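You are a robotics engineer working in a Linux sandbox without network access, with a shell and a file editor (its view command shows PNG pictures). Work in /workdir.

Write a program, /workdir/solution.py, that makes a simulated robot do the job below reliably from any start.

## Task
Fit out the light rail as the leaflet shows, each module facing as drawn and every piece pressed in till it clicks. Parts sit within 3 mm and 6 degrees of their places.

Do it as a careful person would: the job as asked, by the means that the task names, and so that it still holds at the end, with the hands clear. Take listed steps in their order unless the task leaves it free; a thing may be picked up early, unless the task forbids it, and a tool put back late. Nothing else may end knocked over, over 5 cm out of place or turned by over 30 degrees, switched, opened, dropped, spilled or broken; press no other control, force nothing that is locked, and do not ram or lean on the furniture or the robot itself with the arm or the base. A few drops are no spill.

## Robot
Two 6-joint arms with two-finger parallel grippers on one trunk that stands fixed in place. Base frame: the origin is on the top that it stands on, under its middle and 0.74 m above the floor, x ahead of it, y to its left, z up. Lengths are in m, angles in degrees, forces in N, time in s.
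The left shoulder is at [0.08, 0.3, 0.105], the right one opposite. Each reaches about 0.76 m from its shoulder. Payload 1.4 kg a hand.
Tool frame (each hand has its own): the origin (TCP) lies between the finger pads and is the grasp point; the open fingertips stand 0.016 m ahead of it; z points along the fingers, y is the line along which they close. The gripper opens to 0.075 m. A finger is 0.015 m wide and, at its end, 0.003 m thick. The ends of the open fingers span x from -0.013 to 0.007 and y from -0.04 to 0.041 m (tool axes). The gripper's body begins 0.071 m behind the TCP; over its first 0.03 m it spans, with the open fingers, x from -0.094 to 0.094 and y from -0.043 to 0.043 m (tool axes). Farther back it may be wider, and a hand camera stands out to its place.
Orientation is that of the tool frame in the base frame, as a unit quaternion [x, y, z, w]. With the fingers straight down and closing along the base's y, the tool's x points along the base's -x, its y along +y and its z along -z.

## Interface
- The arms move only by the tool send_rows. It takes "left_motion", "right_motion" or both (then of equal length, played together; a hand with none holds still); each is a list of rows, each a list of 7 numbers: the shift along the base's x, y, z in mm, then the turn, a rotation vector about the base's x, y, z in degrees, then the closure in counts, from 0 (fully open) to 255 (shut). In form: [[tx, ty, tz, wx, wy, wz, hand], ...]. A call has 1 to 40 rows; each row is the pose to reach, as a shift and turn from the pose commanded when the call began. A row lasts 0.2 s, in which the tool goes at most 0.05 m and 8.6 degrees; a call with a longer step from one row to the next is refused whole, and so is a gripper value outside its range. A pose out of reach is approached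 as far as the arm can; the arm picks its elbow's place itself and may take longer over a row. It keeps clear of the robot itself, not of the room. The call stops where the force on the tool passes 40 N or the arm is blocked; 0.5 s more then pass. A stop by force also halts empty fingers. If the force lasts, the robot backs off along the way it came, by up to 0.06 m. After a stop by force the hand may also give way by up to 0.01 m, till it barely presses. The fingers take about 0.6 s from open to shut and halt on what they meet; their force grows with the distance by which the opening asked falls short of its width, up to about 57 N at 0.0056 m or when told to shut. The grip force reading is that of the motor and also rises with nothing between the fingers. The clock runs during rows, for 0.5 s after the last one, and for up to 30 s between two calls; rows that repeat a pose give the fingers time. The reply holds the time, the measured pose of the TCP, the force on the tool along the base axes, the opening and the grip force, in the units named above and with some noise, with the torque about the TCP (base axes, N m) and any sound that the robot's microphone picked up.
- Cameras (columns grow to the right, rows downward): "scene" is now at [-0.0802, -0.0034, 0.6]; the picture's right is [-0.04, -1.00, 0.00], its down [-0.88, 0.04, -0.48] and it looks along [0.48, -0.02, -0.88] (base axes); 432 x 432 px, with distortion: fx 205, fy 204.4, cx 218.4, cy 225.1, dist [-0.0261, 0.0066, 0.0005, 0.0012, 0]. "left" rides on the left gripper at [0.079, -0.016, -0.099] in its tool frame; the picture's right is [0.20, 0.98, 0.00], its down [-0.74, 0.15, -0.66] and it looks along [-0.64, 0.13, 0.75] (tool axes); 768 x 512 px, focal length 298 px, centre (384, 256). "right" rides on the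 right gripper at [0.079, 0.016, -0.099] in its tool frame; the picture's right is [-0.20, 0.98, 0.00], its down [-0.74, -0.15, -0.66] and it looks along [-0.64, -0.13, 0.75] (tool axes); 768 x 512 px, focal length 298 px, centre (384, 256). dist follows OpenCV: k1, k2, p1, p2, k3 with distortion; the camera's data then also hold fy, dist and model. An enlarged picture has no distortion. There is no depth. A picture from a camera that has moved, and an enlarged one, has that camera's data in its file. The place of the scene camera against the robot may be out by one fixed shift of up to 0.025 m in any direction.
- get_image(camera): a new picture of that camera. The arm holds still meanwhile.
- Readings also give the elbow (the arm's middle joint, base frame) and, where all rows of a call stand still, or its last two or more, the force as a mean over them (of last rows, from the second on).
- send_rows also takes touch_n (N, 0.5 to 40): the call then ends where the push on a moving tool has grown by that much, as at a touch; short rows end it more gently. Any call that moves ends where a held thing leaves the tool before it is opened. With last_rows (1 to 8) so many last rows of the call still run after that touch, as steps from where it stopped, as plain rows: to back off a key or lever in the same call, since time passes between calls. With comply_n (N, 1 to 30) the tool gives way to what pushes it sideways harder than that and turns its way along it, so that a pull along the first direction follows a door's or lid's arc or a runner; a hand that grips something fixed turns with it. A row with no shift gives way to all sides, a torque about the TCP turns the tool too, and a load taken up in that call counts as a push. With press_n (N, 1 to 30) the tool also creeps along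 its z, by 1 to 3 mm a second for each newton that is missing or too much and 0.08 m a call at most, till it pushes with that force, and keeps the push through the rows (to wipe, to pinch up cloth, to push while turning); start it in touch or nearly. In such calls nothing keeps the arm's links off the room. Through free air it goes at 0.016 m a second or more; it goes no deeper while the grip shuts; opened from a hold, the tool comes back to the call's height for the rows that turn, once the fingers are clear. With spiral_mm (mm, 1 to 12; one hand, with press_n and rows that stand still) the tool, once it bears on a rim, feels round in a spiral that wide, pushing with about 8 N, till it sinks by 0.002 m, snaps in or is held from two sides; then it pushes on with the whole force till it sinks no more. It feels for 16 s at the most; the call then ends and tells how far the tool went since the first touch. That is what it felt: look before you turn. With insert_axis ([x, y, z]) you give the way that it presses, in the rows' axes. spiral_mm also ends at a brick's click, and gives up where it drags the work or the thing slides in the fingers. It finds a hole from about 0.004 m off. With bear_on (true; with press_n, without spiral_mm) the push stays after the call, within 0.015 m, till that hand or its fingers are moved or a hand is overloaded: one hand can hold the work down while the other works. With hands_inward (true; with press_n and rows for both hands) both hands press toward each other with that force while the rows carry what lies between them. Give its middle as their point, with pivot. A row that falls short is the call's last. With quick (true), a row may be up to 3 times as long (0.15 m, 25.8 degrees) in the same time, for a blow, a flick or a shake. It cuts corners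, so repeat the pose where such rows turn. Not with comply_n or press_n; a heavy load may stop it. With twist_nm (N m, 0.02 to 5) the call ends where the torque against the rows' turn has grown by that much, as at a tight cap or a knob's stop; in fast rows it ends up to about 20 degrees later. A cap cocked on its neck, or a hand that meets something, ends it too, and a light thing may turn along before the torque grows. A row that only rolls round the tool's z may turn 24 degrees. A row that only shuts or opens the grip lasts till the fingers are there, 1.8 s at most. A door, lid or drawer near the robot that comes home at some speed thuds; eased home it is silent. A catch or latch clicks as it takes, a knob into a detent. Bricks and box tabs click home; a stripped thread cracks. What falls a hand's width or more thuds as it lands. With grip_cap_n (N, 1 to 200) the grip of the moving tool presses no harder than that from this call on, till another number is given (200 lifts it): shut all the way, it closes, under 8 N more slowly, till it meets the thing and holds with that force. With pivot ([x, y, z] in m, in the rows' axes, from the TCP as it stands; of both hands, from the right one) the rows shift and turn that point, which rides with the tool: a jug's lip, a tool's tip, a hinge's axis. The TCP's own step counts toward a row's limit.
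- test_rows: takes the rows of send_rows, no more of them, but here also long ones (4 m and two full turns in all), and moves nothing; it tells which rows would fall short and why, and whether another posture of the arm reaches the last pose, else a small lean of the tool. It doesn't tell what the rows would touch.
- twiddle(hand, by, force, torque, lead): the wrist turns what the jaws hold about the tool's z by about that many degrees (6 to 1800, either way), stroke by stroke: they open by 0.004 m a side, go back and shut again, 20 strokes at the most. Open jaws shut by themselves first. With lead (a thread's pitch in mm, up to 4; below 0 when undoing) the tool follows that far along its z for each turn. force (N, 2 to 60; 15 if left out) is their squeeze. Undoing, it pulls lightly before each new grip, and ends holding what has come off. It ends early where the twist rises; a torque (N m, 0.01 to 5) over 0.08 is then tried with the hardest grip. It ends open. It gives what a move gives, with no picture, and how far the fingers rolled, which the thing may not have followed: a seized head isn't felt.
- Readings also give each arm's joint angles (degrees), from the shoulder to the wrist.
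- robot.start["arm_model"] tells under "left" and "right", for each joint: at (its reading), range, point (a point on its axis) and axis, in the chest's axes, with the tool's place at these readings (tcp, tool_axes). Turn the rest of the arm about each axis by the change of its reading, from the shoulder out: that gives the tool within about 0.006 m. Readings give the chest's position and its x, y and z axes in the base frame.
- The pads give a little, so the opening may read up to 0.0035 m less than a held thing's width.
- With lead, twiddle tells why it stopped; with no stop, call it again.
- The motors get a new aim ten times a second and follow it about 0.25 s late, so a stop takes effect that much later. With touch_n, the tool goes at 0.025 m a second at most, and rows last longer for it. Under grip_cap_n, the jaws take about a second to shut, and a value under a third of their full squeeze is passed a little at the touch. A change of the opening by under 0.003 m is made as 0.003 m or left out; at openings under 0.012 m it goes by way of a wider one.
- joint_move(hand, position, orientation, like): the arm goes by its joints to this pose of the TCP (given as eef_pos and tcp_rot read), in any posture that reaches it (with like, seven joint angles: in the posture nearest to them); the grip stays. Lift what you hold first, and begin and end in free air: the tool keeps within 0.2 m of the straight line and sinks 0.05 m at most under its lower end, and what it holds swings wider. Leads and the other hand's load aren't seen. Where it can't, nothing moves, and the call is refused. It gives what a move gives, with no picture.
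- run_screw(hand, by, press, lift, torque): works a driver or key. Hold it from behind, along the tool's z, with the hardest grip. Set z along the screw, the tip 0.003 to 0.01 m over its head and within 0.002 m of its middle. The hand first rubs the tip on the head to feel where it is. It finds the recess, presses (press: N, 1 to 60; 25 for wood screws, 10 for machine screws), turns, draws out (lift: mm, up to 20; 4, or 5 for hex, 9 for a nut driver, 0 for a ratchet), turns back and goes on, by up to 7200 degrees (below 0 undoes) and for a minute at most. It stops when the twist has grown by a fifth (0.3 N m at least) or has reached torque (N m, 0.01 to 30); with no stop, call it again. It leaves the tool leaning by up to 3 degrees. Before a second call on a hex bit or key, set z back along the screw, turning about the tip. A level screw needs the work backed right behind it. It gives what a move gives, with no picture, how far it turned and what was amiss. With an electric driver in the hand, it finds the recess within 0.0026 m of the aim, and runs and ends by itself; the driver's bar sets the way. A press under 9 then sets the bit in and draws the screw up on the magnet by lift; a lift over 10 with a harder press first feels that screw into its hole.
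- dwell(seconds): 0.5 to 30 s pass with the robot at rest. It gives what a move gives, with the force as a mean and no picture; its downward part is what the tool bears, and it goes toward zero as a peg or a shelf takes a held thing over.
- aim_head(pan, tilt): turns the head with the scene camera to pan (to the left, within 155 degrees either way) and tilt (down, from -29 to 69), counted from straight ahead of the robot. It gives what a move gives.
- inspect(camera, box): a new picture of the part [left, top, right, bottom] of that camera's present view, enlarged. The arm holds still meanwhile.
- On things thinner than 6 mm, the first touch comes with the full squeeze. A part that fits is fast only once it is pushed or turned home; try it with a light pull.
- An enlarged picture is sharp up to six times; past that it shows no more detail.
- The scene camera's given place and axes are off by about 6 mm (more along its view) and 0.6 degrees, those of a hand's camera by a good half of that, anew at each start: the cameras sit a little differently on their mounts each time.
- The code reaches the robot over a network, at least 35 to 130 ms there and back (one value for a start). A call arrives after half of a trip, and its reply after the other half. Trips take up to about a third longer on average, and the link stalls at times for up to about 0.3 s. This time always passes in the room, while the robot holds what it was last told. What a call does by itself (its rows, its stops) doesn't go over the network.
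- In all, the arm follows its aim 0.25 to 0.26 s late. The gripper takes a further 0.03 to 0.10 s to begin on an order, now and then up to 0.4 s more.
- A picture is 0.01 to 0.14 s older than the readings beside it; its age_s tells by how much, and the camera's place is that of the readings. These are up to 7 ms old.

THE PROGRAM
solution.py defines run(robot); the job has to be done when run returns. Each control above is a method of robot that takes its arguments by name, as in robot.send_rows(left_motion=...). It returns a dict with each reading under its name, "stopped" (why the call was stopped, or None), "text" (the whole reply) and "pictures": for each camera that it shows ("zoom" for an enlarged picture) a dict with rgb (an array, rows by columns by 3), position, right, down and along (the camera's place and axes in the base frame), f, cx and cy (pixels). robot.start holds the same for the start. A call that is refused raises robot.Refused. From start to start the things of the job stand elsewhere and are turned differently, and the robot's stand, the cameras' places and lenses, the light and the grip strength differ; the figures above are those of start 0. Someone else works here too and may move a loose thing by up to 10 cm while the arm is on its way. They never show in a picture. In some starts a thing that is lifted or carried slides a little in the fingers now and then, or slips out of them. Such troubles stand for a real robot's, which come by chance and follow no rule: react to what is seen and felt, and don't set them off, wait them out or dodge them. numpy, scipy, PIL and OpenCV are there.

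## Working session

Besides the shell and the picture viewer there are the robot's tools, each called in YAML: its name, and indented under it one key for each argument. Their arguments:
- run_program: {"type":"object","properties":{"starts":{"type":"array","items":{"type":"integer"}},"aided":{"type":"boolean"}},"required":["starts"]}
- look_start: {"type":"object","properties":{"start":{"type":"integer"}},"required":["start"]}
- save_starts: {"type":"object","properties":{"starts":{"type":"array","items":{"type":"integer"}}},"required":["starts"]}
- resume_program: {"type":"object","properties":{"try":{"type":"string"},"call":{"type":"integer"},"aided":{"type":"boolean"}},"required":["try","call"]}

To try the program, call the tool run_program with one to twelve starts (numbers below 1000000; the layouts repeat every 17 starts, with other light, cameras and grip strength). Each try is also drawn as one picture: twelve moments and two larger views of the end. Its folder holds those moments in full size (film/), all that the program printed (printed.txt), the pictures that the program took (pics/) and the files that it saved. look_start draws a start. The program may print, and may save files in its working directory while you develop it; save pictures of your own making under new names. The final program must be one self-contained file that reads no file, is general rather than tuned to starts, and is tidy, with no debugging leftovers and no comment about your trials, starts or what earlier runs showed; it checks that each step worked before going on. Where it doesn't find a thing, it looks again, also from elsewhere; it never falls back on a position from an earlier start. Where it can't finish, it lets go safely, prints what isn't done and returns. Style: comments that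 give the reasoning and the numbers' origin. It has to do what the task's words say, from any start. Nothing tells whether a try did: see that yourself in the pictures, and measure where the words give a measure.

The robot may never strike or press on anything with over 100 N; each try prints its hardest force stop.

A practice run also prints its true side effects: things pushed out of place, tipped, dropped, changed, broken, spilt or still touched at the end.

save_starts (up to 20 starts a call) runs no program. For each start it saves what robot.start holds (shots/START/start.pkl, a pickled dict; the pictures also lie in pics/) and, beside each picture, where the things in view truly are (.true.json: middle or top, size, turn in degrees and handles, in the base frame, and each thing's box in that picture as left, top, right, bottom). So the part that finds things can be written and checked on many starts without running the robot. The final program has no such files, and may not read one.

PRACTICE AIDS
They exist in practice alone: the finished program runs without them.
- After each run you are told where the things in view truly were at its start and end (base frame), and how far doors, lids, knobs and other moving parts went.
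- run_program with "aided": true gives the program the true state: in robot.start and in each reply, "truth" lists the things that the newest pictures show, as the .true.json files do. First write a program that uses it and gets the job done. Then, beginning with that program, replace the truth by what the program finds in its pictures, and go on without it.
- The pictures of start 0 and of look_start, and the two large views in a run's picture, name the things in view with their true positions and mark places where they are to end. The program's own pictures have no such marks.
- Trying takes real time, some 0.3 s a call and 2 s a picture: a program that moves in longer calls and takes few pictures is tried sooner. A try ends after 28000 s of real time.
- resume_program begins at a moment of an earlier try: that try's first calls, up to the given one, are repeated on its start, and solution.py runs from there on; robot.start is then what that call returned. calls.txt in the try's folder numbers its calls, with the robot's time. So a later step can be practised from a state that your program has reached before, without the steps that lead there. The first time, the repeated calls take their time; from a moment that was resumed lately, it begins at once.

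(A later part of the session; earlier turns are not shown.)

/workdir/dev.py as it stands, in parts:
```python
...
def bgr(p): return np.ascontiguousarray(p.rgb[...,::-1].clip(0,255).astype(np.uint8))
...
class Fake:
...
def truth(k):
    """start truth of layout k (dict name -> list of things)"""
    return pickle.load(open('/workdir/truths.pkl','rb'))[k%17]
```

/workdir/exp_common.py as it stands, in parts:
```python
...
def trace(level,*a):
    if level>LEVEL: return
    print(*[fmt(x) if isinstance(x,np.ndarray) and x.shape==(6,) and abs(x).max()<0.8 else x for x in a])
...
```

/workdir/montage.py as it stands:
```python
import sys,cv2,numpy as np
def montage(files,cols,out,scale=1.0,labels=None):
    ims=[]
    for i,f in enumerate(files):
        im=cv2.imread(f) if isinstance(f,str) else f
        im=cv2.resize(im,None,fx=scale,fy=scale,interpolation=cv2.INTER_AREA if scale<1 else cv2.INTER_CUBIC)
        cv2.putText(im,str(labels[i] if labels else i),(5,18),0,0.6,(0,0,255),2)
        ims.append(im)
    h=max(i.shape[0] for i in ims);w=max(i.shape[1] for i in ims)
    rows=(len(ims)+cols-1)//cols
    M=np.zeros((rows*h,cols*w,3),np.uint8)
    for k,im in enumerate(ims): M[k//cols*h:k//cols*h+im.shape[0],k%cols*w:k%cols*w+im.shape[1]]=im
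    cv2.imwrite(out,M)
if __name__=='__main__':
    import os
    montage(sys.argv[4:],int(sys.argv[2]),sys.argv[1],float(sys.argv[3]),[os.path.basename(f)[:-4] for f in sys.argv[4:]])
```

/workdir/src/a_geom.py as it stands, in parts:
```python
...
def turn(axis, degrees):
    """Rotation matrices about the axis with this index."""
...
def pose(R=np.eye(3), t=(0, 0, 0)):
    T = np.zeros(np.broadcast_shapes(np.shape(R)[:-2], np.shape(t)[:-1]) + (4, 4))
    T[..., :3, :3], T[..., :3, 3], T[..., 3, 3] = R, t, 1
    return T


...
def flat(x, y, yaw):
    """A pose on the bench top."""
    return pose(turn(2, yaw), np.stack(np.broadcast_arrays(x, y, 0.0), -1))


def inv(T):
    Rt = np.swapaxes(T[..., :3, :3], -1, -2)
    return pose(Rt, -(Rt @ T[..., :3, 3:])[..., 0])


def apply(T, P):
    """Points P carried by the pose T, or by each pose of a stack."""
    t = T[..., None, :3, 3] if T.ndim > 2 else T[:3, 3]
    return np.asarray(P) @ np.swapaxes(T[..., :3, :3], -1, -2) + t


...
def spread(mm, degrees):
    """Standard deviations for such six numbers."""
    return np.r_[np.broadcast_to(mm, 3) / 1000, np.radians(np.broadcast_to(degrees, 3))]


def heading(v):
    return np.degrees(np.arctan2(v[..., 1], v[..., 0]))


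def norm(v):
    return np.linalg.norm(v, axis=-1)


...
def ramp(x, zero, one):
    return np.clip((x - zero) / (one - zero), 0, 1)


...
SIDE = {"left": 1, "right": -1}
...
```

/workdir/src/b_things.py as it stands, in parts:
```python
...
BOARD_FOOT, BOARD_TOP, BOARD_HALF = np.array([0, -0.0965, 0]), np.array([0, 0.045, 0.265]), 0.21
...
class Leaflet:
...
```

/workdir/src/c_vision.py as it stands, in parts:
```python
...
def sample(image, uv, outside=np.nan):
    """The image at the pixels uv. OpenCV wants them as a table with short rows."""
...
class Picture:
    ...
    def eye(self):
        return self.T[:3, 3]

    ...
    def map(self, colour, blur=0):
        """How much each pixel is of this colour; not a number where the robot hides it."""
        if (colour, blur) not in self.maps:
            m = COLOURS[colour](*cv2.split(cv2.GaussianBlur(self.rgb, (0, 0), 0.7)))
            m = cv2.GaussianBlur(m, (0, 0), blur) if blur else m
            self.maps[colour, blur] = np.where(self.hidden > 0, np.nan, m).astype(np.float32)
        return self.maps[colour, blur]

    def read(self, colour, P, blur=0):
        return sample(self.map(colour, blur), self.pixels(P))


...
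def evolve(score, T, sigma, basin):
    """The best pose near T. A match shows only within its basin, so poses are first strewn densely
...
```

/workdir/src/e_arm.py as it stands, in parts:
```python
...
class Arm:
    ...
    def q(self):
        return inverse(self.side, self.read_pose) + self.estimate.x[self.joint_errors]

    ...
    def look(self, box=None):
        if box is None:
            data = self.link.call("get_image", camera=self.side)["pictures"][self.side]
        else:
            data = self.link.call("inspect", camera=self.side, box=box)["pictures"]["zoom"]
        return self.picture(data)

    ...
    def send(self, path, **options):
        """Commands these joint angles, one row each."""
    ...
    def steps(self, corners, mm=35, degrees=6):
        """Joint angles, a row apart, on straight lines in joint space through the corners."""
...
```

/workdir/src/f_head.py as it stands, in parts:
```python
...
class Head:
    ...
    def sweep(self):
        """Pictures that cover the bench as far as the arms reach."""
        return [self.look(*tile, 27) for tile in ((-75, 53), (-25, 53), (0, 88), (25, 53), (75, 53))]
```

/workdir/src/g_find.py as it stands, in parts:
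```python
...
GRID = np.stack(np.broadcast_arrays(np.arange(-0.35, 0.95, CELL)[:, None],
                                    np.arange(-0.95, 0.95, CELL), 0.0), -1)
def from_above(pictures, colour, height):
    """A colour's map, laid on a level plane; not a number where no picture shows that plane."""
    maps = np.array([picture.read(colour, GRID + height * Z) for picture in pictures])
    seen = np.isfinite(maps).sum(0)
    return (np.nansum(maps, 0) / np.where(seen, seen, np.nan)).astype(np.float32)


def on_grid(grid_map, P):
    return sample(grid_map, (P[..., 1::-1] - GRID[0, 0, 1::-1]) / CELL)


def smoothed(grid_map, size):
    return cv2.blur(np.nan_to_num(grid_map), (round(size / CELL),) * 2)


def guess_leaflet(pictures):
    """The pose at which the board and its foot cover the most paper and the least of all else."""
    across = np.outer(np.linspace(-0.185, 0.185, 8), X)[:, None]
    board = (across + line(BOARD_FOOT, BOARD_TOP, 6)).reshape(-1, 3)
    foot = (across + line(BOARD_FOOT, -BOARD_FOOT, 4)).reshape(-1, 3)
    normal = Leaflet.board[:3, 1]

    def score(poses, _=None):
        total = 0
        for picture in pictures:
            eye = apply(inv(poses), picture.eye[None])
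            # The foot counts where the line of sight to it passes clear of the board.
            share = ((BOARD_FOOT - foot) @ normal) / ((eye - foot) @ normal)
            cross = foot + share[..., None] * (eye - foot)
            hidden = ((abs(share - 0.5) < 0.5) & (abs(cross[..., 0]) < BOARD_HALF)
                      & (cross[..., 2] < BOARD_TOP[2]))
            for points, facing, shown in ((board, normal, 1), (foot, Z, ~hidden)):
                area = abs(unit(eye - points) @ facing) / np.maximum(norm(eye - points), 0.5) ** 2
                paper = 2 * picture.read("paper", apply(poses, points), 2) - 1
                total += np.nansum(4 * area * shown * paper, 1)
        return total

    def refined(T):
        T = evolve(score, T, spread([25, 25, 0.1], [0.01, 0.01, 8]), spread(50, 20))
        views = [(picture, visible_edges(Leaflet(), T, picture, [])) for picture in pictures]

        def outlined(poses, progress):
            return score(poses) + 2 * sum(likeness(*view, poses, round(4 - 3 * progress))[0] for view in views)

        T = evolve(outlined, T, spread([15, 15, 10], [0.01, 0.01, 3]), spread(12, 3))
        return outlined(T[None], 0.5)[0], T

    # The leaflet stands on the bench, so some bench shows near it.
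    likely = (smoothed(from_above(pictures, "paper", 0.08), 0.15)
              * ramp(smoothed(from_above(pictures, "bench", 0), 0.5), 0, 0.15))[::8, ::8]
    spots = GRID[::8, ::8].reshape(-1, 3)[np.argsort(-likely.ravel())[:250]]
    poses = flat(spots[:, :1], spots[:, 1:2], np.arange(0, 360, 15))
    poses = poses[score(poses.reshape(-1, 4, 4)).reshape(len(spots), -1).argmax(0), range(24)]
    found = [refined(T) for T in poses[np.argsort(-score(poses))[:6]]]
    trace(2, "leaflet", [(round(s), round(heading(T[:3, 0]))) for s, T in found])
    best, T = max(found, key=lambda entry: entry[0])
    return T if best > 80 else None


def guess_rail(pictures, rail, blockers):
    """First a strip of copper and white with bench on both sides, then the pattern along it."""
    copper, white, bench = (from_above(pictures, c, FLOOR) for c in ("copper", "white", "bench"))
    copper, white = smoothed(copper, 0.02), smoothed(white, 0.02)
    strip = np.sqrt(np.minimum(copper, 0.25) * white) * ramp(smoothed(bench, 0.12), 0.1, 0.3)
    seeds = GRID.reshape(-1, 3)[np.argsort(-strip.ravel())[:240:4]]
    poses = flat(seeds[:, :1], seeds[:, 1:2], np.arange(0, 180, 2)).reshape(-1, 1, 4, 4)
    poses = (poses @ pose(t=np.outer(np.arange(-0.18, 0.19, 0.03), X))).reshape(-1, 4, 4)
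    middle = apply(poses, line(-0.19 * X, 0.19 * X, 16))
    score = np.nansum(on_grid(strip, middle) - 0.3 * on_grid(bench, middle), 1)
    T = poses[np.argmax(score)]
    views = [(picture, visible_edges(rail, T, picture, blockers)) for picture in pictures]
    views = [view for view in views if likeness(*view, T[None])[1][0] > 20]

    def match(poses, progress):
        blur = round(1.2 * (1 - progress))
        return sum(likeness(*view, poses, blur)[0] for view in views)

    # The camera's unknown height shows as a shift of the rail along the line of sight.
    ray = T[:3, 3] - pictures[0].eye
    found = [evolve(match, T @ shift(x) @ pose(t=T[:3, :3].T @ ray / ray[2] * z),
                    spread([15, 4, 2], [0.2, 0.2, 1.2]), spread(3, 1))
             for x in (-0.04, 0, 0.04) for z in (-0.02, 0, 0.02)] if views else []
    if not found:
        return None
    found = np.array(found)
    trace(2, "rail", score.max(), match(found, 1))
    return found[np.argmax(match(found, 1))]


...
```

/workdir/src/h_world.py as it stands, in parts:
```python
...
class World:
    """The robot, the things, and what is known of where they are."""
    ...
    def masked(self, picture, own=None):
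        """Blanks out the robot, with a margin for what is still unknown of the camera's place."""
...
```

run_program:
  starts: [26,27,28,29,30,31,32,33]
  aided: true

```text
start 26: the program ran to its end; ended at 88 s after 52 calls; force stops 0; side effects: none; picture: runs/020_start26/film.png
truly, at the start (base frame, m): feed module middle [0.264, 0.038, 0.013], turned -30.0 degrees; green light module middle [0.337, -0.062, 0.016], turned 143.0 degrees; red light module middle [0.624, 0.449, 0.016], turned -159.0 degrees; white light module middle [0.056, 0.109, 0.016], turned 73.0 degrees; yellow light module middle [0.598, 0.669, 0.016], turned -44.0 degrees; purple light module middle [0.348, 0.328, 0.016], turned 144.0 degrees; end cap middle [0.425, 0.413, 0.011], turned -54.0 degrees; end cap middle [0.525, 0.278, 0.011], turned -93.0 degrees; light rail leaflet middle [0.645, 0.064, 0.133], turned -154.0 degrees
truly, at the end (base frame, m): feed module middle [0.264, 0.038, 0.013], turned -30.0 degrees; red light module middle [0.624, 0.449, 0.016], turned -159.0 degrees; white light module middle [0.056, 0.109, 0.016], turned 73.0 degrees; purple light module middle [0.348, 0.328, 0.016], turned 144.0 degrees; end cap middle [0.425, 0.413, 0.011], turned -54.0 degrees; end cap middle [0.525, 0.278, 0.011], turned -93.0 degrees

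start 27: the program ran to its end; ended at 85 s after 52 calls; force stops 0; side effects: none; picture: runs/020_start27/film.png
truly, at the start (base frame, m): feed module middle [0.188, -0.633, 0.013], turned -72.0 degrees; green light module middle [0.346, -0.623, 0.016], turned -26.0 degrees; red light module middle [0.376, -0.205, 0.016], turned -92.0 degrees; white light module middle [0.184, -0.366, 0.016], turned 92.0 degrees; yellow light module middle [0.312, 0.091, 0.016], turned 138.0 degrees; purple light module middle [0.223, 0.154, 0.016], turned -103.0 degrees; end cap middle [0.409, -0.063, 0.011], turned -121.0 degrees; end cap middle [0.372, -0.324, 0.011], turned -158.0 degrees; light rail leaflet middle [0.592, -0.27, 0.133], turned -86.0 degrees
truly, at the end (base frame, m): feed module middle [0.188, -0.633, 0.013], turned -72.0 degrees; green light module middle [0.346, -0.623, 0.016], turned -26.0 degrees; white light module middle [0.184, -0.366, 0.016], turned 92.0 degrees; yellow light module middle [0.312, 0.091, 0.016], turned 138.0 degrees; purple light module middle [0.223, 0.154, 0.016], turned -103.0 degrees

start 28: the program ran to its end; ended at 88 s after 52 calls; force stops 0; side effects: none; picture: runs/020_start28/film.png
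truly, at the start (base frame, m): feed module middle [0.321, -0.093, 0.013], turned -8.0 degrees; red light module middle [0.296, -0.003, 0.016], turned 62.0 degrees; white light module middle [0.384, -0.011, 0.016], turned 9.0 degrees; yellow light module middle [0.168, 0.037, 0.016], turned -88.0 degrees; purple light module middle [0.325, 0.092, 0.016], turned 89.0 degrees; end cap middle [0.413, 0.145, 0.011], turned -29.0 degrees; end cap middle [0.355, -0.468, 0.011], turned 124.0 degrees; light rail leaflet middle [0.581, -0.015, 0.133], turned -85.0 degrees
truly, at the end (base frame, m): feed module middle [0.321, -0.093, 0.013], turned -8.0 degrees; green light module middle [0.144, -0.399, 0.016], turned 74.0 degrees; red light module middle [0.296, -0.003, 0.016], turned 62.0 degrees; white light module middle [0.384, -0.011, 0.016], turned 9.0 degrees; yellow light module middle [0.168, 0.037, 0.016], turned -88.0 degrees; purple light module middle [0.325, 0.092, 0.016], turned 89.0 degrees; end cap middle [0.413, 0.145, 0.011], turned -29.0 degrees; end cap middle [0.355, -0.468, 0.011], turned 124.0 degrees

start 29: the program ran to its end; ended at 87 s after 52 calls; force stops 0; side effects: none; picture: runs/020_start29/film.png
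truly, at the start (base frame, m): feed module middle [0.221, -0.057, 0.013], turned -138.0 degrees; green light module middle [0.17, -0.197, 0.016], turned -19.0 degrees; red light module middle [0.264, 0.224, 0.016], turned -38.0 degrees; white light module middle [-0.059, 0.134, 0.016], turned 137.0 degrees; yellow light module middle [0.681, 0.337, 0.016], turned -141.0 degrees; purple light module middle [0.51, 0.389, 0.016], turned -35.0 degrees; end cap middle [0.471, 0.166, 0.011], turned 56.0 degrees; end cap middle [0.358, 0.04, 0.011], turned 105.0 degrees; light rail leaflet middle [0.557, -0.009, 0.133], turned -138.0 degrees
truly, at the end (base frame, m): feed module middle [0.221, -0.057, 0.013], turned -138.0 degrees; green light module middle [0.17, -0.197, 0.016], turned -19.0 degrees; red light module middle [0.264, 0.224, 0.016], turned -38.0 degrees; white light module middle [-0.059, 0.134, 0.016], turned 137.0 degrees; yellow light module middle [0.681, 0.337, 0.016], turned -141.0 degrees; purple light module middle [0.51, 0.389, 0.016], turned -35.0 degrees; end cap middle [0.471, 0.166, 0.011], turned 56.0 degrees; end cap middle [0.358, 0.04, 0.011], turned 105.0 degrees

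start 30: the program ran to its end; ended at 86 s after 52 calls; force stops 0; side effects: none; picture: runs/020_start30/film.png
truly, at the start (base frame, m): feed module middle [0.106, 0.027, 0.013], turned 47.0 degrees; green light module middle [0.199, 0.0, 0.016], turned -119.0 degrees; red light module middle [0.548, 0.502, 0.016], turned 82.0 degrees; white light module middle [0.486, 0.209, 0.016], turned 97.0 degrees; yellow light module middle [0.327, 0.283, 0.016], turned -141.0 degrees; purple light module middle [0.636, 0.391, 0.016], turned -35.0 degrees; end cap middle [0.724, 0.439, 0.011], turned 176.0 degrees; end cap middle [0.39, 0.106, 0.011], turned 166.0 degrees; light rail leaflet middle [0.568, 0.011, 0.133], turned -128.0 degrees
truly, at the end (base frame, m): feed module middle [0.106, 0.027, 0.013], turned 47.0 degrees; green light module middle [0.199, 0.0, 0.016], turned -119.0 degrees; red light module middle [0.548, 0.502, 0.016], turned 82.0 degrees; white light module middle [0.486, 0.209, 0.016], turned 97.0 degrees; yellow light module middle [0.327, 0.283, 0.016], turned -141.0 degrees; purple light module middle [0.636, 0.391, 0.016], turned -35.0 degrees; end cap middle [0.724, 0.439, 0.011], turned 176.0 degrees; end cap middle [0.39, 0.106, 0.011], turned 166.0 degrees

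start 31: the program ran to its end; ended at 89 s after 52 calls; force stops 0; side effects: none; picture: runs/020_start31/film.png
truly, at the start (base frame, m): feed module middle [0.334, -0.127, 0.013], turned -106.0 degrees; green light module middle [0.107, 0.153, 0.016], turned 21.0 degrees; red light module middle [0.015, 0.655, 0.016], turned 158.0 degrees; white light module middle [0.354, 0.336, 0.016], turned 51.0 degrees; yellow light module middle [0.176, 0.465, 0.016], turned 17.0 degrees; purple light module middle [0.33, 0.528, 0.016], turned 150.0 degrees; end cap middle [0.341, 0.186, 0.011], turned -108.0 degrees; end cap middle [0.294, 0.05, 0.011], turned -156.0 degrees; light rail leaflet middle [0.552, 0.383, 0.133], turned -104.0 degrees
truly, at the end (base frame, m): feed module middle [0.334, -0.127, 0.013], turned -106.0 degrees; green light module middle [0.107, 0.153, 0.016], turned 21.0 degrees; red light module middle [0.015, 0.655, 0.016], turned 158.0 degrees; white light module middle [0.354, 0.336, 0.016], turned 51.0 degrees; yellow light module middle [0.176, 0.465, 0.016], turned 17.0 degrees; end cap middle [0.341, 0.186, 0.011], turned -108.0 degrees; end cap middle [0.294, 0.05, 0.011], turned -156.0 degrees; light rail leaflet middle [0.552, 0.383, 0.133], turned -104.0 degrees

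start 32: the program ran to its end; ended at 83 s after 52 calls; force stops 0; side effects: none; picture: runs/020_start32/film.png
truly, at the start (base frame, m): feed module middle [0.225, -0.057, 0.013], turned -38.0 degrees; green light module middle [0.287, -0.203, 0.016], turned -2.0 degrees; red light module middle [0.269, 0.318, 0.016], turned -4.0 degrees; white light module middle [0.075, 0.097, 0.016], turned 74.0 degrees; yellow light module middle [0.577, 0.56, 0.016], turned -57.0 degrees; purple light module middle [0.324, 0.113, 0.016], turned 72.0 degrees; end cap middle [0.539, 0.401, 0.011], turned -67.0 degrees; end cap middle [0.516, 0.266, 0.011], turned -67.0 degrees; light rail leaflet middle [0.561, -0.025, 0.133], turned -145.0 degrees
truly, at the end (base frame, m): feed module middle [0.225, -0.057, 0.013], turned -38.0 degrees; red light module middle [0.269, 0.318, 0.016], turned -4.0 degrees; white light module middle [0.075, 0.097, 0.016], turned 74.0 degrees; yellow light module middle [0.577, 0.56, 0.016], turned -57.0 degrees; purple light module middle [0.324, 0.113, 0.016], turned 72.0 degrees; end cap middle [0.539, 0.401, 0.011], turned -67.0 degrees; end cap middle [0.516, 0.266, 0.011], turned -67.0 degrees

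start 33: the program ran to its end; ended at 84 s after 52 calls; force stops 0; side effects: none; picture: runs/020_start33/film.png
truly, at the start (base frame, m): feed module middle [0.025, -0.123, 0.013], turned -70.0 degrees; green light module middle [0.308, 0.078, 0.016], turned 37.0 degrees; red light module middle [0.262, 0.282, 0.016], turned 54.0 degrees; white light module middle [0.477, 0.207, 0.016], turned -145.0 degrees; yellow light module middle [0.379, 0.371, 0.016], turned -148.0 degrees; purple light module middle [0.543, 0.289, 0.016], turned 89.0 degrees; end cap middle [0.48, 0.396, 0.011], turned 88.0 degrees; end cap middle [0.177, -0.017, 0.011], turned -55.0 degrees; light rail leaflet middle [0.529, -0.051, 0.133], turned -120.0 degrees
truly, at the end (base frame, m): feed module middle [0.025, -0.123, 0.013], turned -70.0 degrees; green light module middle [0.308, 0.078, 0.016], turned 37.0 degrees; red light module middle [0.262, 0.282, 0.016], turned 54.0 degrees; white light module middle [0.477, 0.207, 0.016], turned -145.0 degrees; yellow light module middle [0.379, 0.371, 0.016], turned -148.0 degrees; purple light module middle [0.543, 0.289, 0.016], turned 89.0 degrees; end cap middle [0.48, 0.396, 0.011], turned 88.0 degrees; end cap middle [0.177, -0.017, 0.011], turned -55.0 degrees
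```

```bash
cd /workdir && export OMP_NUM_THREADS=1 OPENBLAS_NUM_THREADS=1; cat >> dev.py <<'E'

def survey_data(k,hands=True):
    """replays the recorded survey of layout k: world, head tiles, hand pictures"""
    d=glob.glob(f'/workdir/runs/0[12][90]_start{k+17}')[0]
    w=World(Fake(d));H=[]
    for a in w.arms: a.send(a.steps([[a.q[0],-8,68,85,0,0],[50*SIDE[a.side],-8,68,85,0,0]]))
    P=[w.masked(p) for p in w.head.sweep()]
    def views():
        for a in w.arms:
            s=SIDE[a.side]
            for sw,ro in ((90,90),(45,90),(0,90),(-45,90),(-45,0),(0,0),(45,0),(45,-90),(0,-90),(50,0)):
                a.send(a.steps([[sw*s,-8,68,85,0,ro*s]]))
                if sw!=50: yield a,w.masked(a.look(),a)
    return w,P,views()
E
cat > /tmp/a.py <<'E'
exec(open('/workdir/dev.py').read())
ims=[]
for k in (0,1,14,7):
    w,P,V=survey_data(k)
    for p in P:
        im=bgr(p);im[p.hidden>0]=im[p.hidden>0]*0.7;ims.append(im)
montage(ims,5,'v/s2.png',0.7)
w,P,V=survey_data(1);ims=[]
for a,p in V:
    if a.side=='left': ims.append(bgr(p))
montage(ims,3,'v/s3.png',0.6)
E
python /tmp/a.py
```

```text
(no output)
```

View /workdir/v/s2.png

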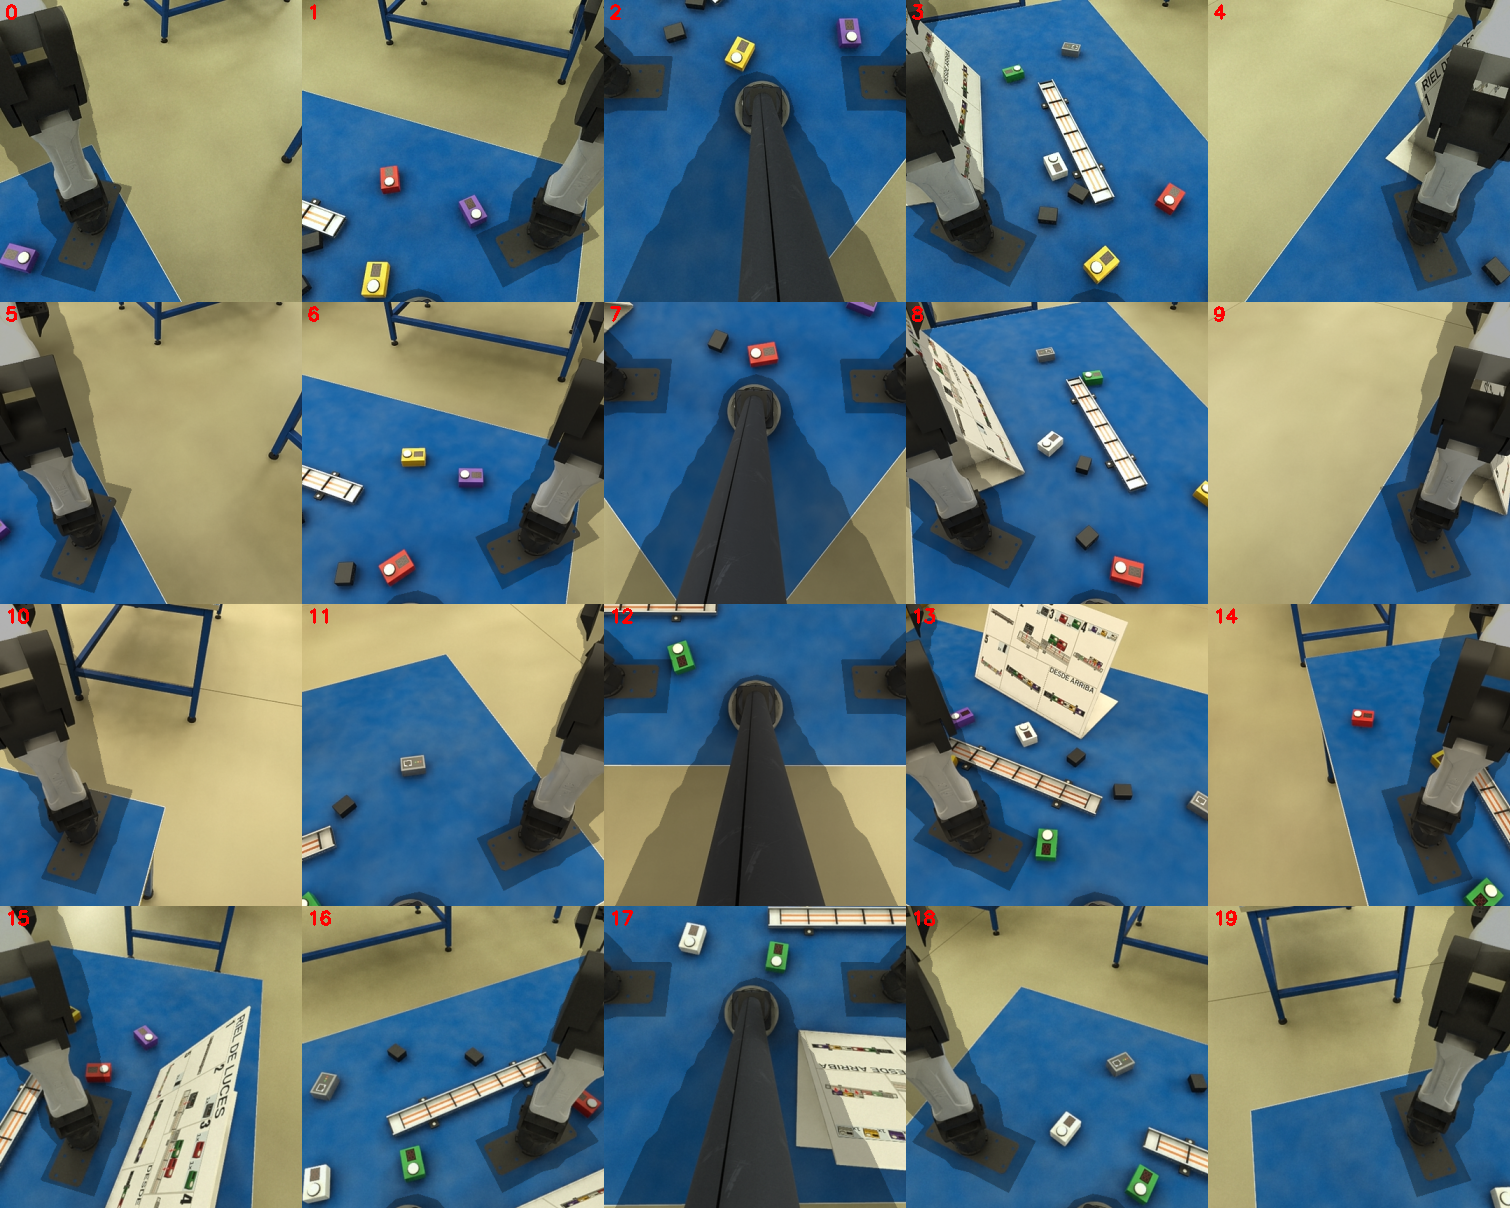

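View /workdir/v/s3.png

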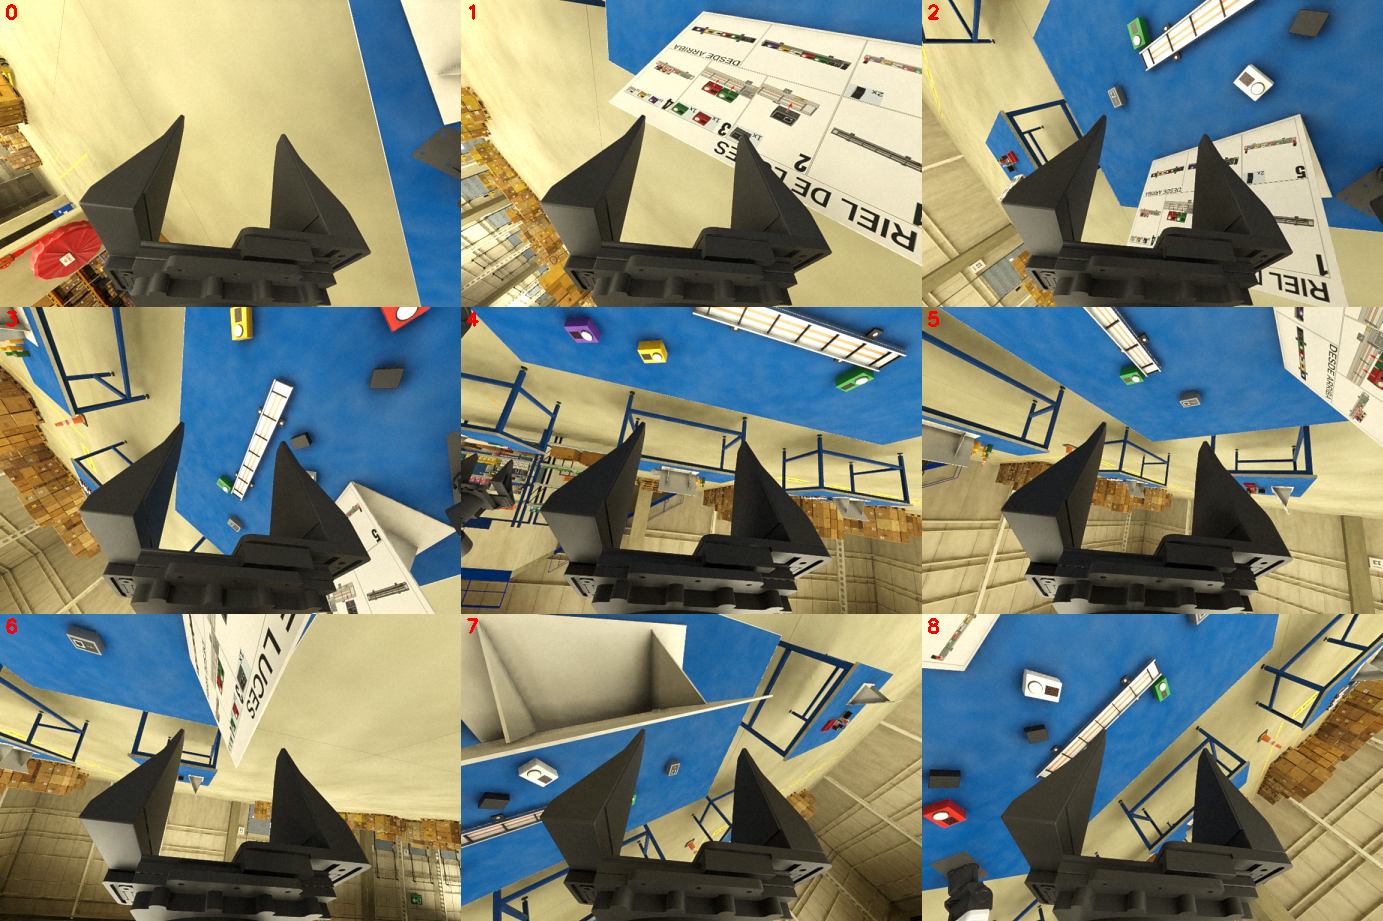

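```bash
cd /workdir && export OMP_NUM_THREADS=1 OPENBLAS_NUM_THREADS=1; python - <<'E'
s=open('src/g_find.py').read()
a=s.index('def guess_leaflet');b=s.index('def guess_rail')
new='''def guess_leaflet(pictures):
    """The pose at which the board and its foot cover the most paper and the least bench and floor."""
    draw = np.random.default_rng(0)
    views = []
    for picture in pictures:
        uv = draw.uniform(1, len(picture.rgb) - 2, (2500, 2))
        rays = np.c_[(uv - picture.centre) / picture.f, np.ones(len(uv))] @ picture.T[:3, :3].T
        r, g, b = sample(picture.rgb, uv).T
        views.append((picture.eye, rays, sample(picture.map("bench"), uv), b / (r + 5),
                      (np.minimum(r, g) > 80) & (g > 0.8 * r)))
    # The floor is a yellower white than the paper, and there is more of it.
    floor = np.nanmedian(np.concatenate([tint[bright & (bench < 0.1)] for _, _, bench, tint, bright in views]))
    worths = [np.nan_to_num(bright * (1 - bench) * (2 * ramp(tint / floor, 1.08, 1.2) - 1) - bench)
              for _, _, bench, tint, bright in views]
    sheets = (Leaflet.board @ pose(turn(0, 90)), norm(Leaflet.up) / 2), (np.eye(4), -BOARD_FOOT[1])

    def score(poses, _=None, step=1):
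        total = 0
        for (eye, rays, *_), worth in zip(views, worths):
            k = np.flatnonzero(abs(worth) > 0.3)[::step]
            hit = False
            for sheet, half in sheets:
                T = inv(poses @ sheet).astype(np.float32)
                start, way = apply(T, eye[None].astype(np.float32)), T[:, :3, :3] @ rays[k].T.astype(np.float32)
                far = -start[..., 2] / (way[:, 2] + 1e-9)
                hit = hit | ((far > 0) & (abs(start[..., 0] + far * way[:, 0]) < BOARD_HALF)
                             & (abs(start[..., 1] + far * way[:, 1]) < half))
            total += step * (hit @ worth[k])
        return total

    spots = GRID[::9, ::9].reshape(-1, 3)
    spots = spots[on_grid(smoothed(from_above(pictures, "bench", 0), 0.5), spots) > 0.05]
    tried = []
    for yaw in range(0, 360, 15):
        poses = flat(spots[:, 0], spots[:, 1], yaw)
        scores = score(poses, step=6)
        tried.append((scores.max(), poses[np.argmax(scores)]))
    tried.sort(key=lambda entry: -entry[0])
    found = np.array([evolve(lambda poses, _: score(poses, step=2) / 4, T, spread([25, 25, 6], [0.01, 0.01, 7]), spread(50, 20))
                      for _, T in tried[:8]])
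    scores = score(found)
    trace(2, "leaflet", floor, [(round(s), round(heading(T[:3, 0]))) for s, T in zip(scores, found)])
    return found[np.argmax(scores)] if scores.max() > 100 else None


'''
open('src/g_find.py','w').write(s[:a]+new+s[b:])
E
cat > t.py <<'E'
exec(open('/workdir/dev.py').read())
LEVEL=int(os.environ.get('L',1))
for k in map(int,sys.argv[1:] or range(17)):
    w,P,V=survey_data(k);t0=time.time()
    L=guess_leaflet(P)
    tl=[t for t in truth(k) if 'leaf' in t['name']]
    print(k,'leaflet',L is not None and (L[:3,3]*1000).round(),L is not None and round(heading(L[:3,0])),tl and (tl[0]['centre'],tl[0]['yaw']),'t %.1f'%(time.time()-t0))
E
L=2 python t.py
```

```text
leaflet 0.66575766 [(57, 34), (61, 39), (40, -146), (50, -137), (25, -120), (47, 49), (28, -109), (41, 73)]
0 leaflet False False ([0.266, 0.544, 0.133], 36.0) t 0.9
leaflet 0.6485802 [(75, -119), (87, 56), (79, -110), (89, 54), (76, -128), (64, 37), (47, 71), (61, 86)]
1 leaflet False False ([0.301, 0.507, 0.133], 52.0) t 0.6
leaflet 0.6298701 [(488, -90), (480, -88), (482, -93), (464, -97), (324, -122), (418, -78), (285, -141), (322, 69)]
2 leaflet [ 537. -250.    5.] -90 ([0.546, -0.245, 0.133], -88.0) t 0.7
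leaflet 0.6266161 [(528, -126), (509, -119), (529, -129), (420, 57), (452, -105), (429, 71), (412, -84), (525, -129)]
3 leaflet [636. -18.   4.] -129 ([0.633, -0.029, 0.133], -130.0) t 0.6
leaflet 0.6101418 [(634, -115), (633, -112), (625, -110), (626, -119), (567, -97), (497, 89), (496, 75), (472, 57)]
4 leaflet [559. -36.   4.] -115 ([0.538, -0.045, 0.133], -117.0) t 0.6
leaflet 0.64351416 [(624, -134), (621, -133), (615, -136), (579, -127), (454, 45), (465, 66), (462, 72), (431, 39)]
5 leaflet [531. -77.   4.] -134 ([0.536, -0.091, 0.133], -135.0) t 0.6
leaflet 0.63696414 [(651, -96), (649, -97), (644, -95), (635, -102), (510, 80), (513, 88), (499, 67), (509, 98)]
6 leaflet [558. -77.   0.] -96 ([0.572, -0.056, 0.133], -97.0) t 0.7
leaflet 0.6316041 [(561, -96), (620, 86), (614, 86), (562, -95), (610, 88), (504, -101), (596, 82), (541, -91)]
7 leaflet [-132. -279.    3.] 86 [] t 0.7
leaflet 0.61243415 [(483, -137), (478, -132), (479, -139), (366, 48), (370, 64), (435, -124), (332, -71), (339, -60)]
8 leaflet [646. -30.   3.] -137 ([0.634, -0.018, 0.133], -138.0) t 0.6
leaflet 0.6110828 [(439, -152), (437, -149), (441, -150), (293, 43), (337, -14), (306, -2), (391, -139), (411, -157)]
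9 leaflet [658.  57.   3.] -150 ([0.645, 0.064, 0.133], -154.0) t 0.6
leaflet 0.6223758 [(397, -87), (388, -84), (378, -92), (326, -107), (319, 85), (268, -129), (373, -80), (295, 86)]
10 leaflet [ 591. -281.   -1.] -87 ([0.592, -0.27, 0.133], -86.0) t 0.6
leaflet 0.6400478 [(624, -85), (623, -83), (619, -86), (501, 88), (604, -80), (490, 83), (499, 97), (565, -98)]
11 leaflet [572.  -9.   3.] -85 ([0.581, -0.015, 0.133], -85.0) t 0.7
leaflet 0.6222487 [(600, -137), (595, -139), (401, 60), (569, -133), (397, 47), (513, -145), (409, 65), (523, -127)]
12 leaflet [545. -10.   2.] -137 ([0.557, -0.009, 0.133], -138.0) t 0.6
leaflet 0.59882414 [(602, -129), (602, -127), (576, -133), (595, -125), (453, 52), (439, 70), (510, -144), (439, 58)]
13 leaflet [573.  -9.  -0.] -129 ([0.568, 0.011, 0.133], -128.0) t 0.6
leaflet 0.6212121 [(307, -102), (212, -40), (277, -96), (224, 125), (211, -32), (218, -67), (243, 106), (244, 79)]
14 leaflet [565. 382.  -0.] -102 ([0.552, 0.383, 0.133], -104.0) t 0.6
leaflet 0.6341678 [(556, -145), (551, -144), (424, 35), (555, -147), (528, -142), (423, 37), (328, 127), (397, 57)]
15 leaflet [570. -48.   3.] -145 ([0.561, -0.025, 0.133], -145.0) t 0.6
leaflet 0.6365394 [(630, -119), (628, -115), (630, -120), (477, 85), (599, -111), (497, 60), (488, 76), (439, -60)]
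16 leaflet [553. -56.   5.] -119 ([0.529, -0.051, 0.133], -120.0) t 0.6
```

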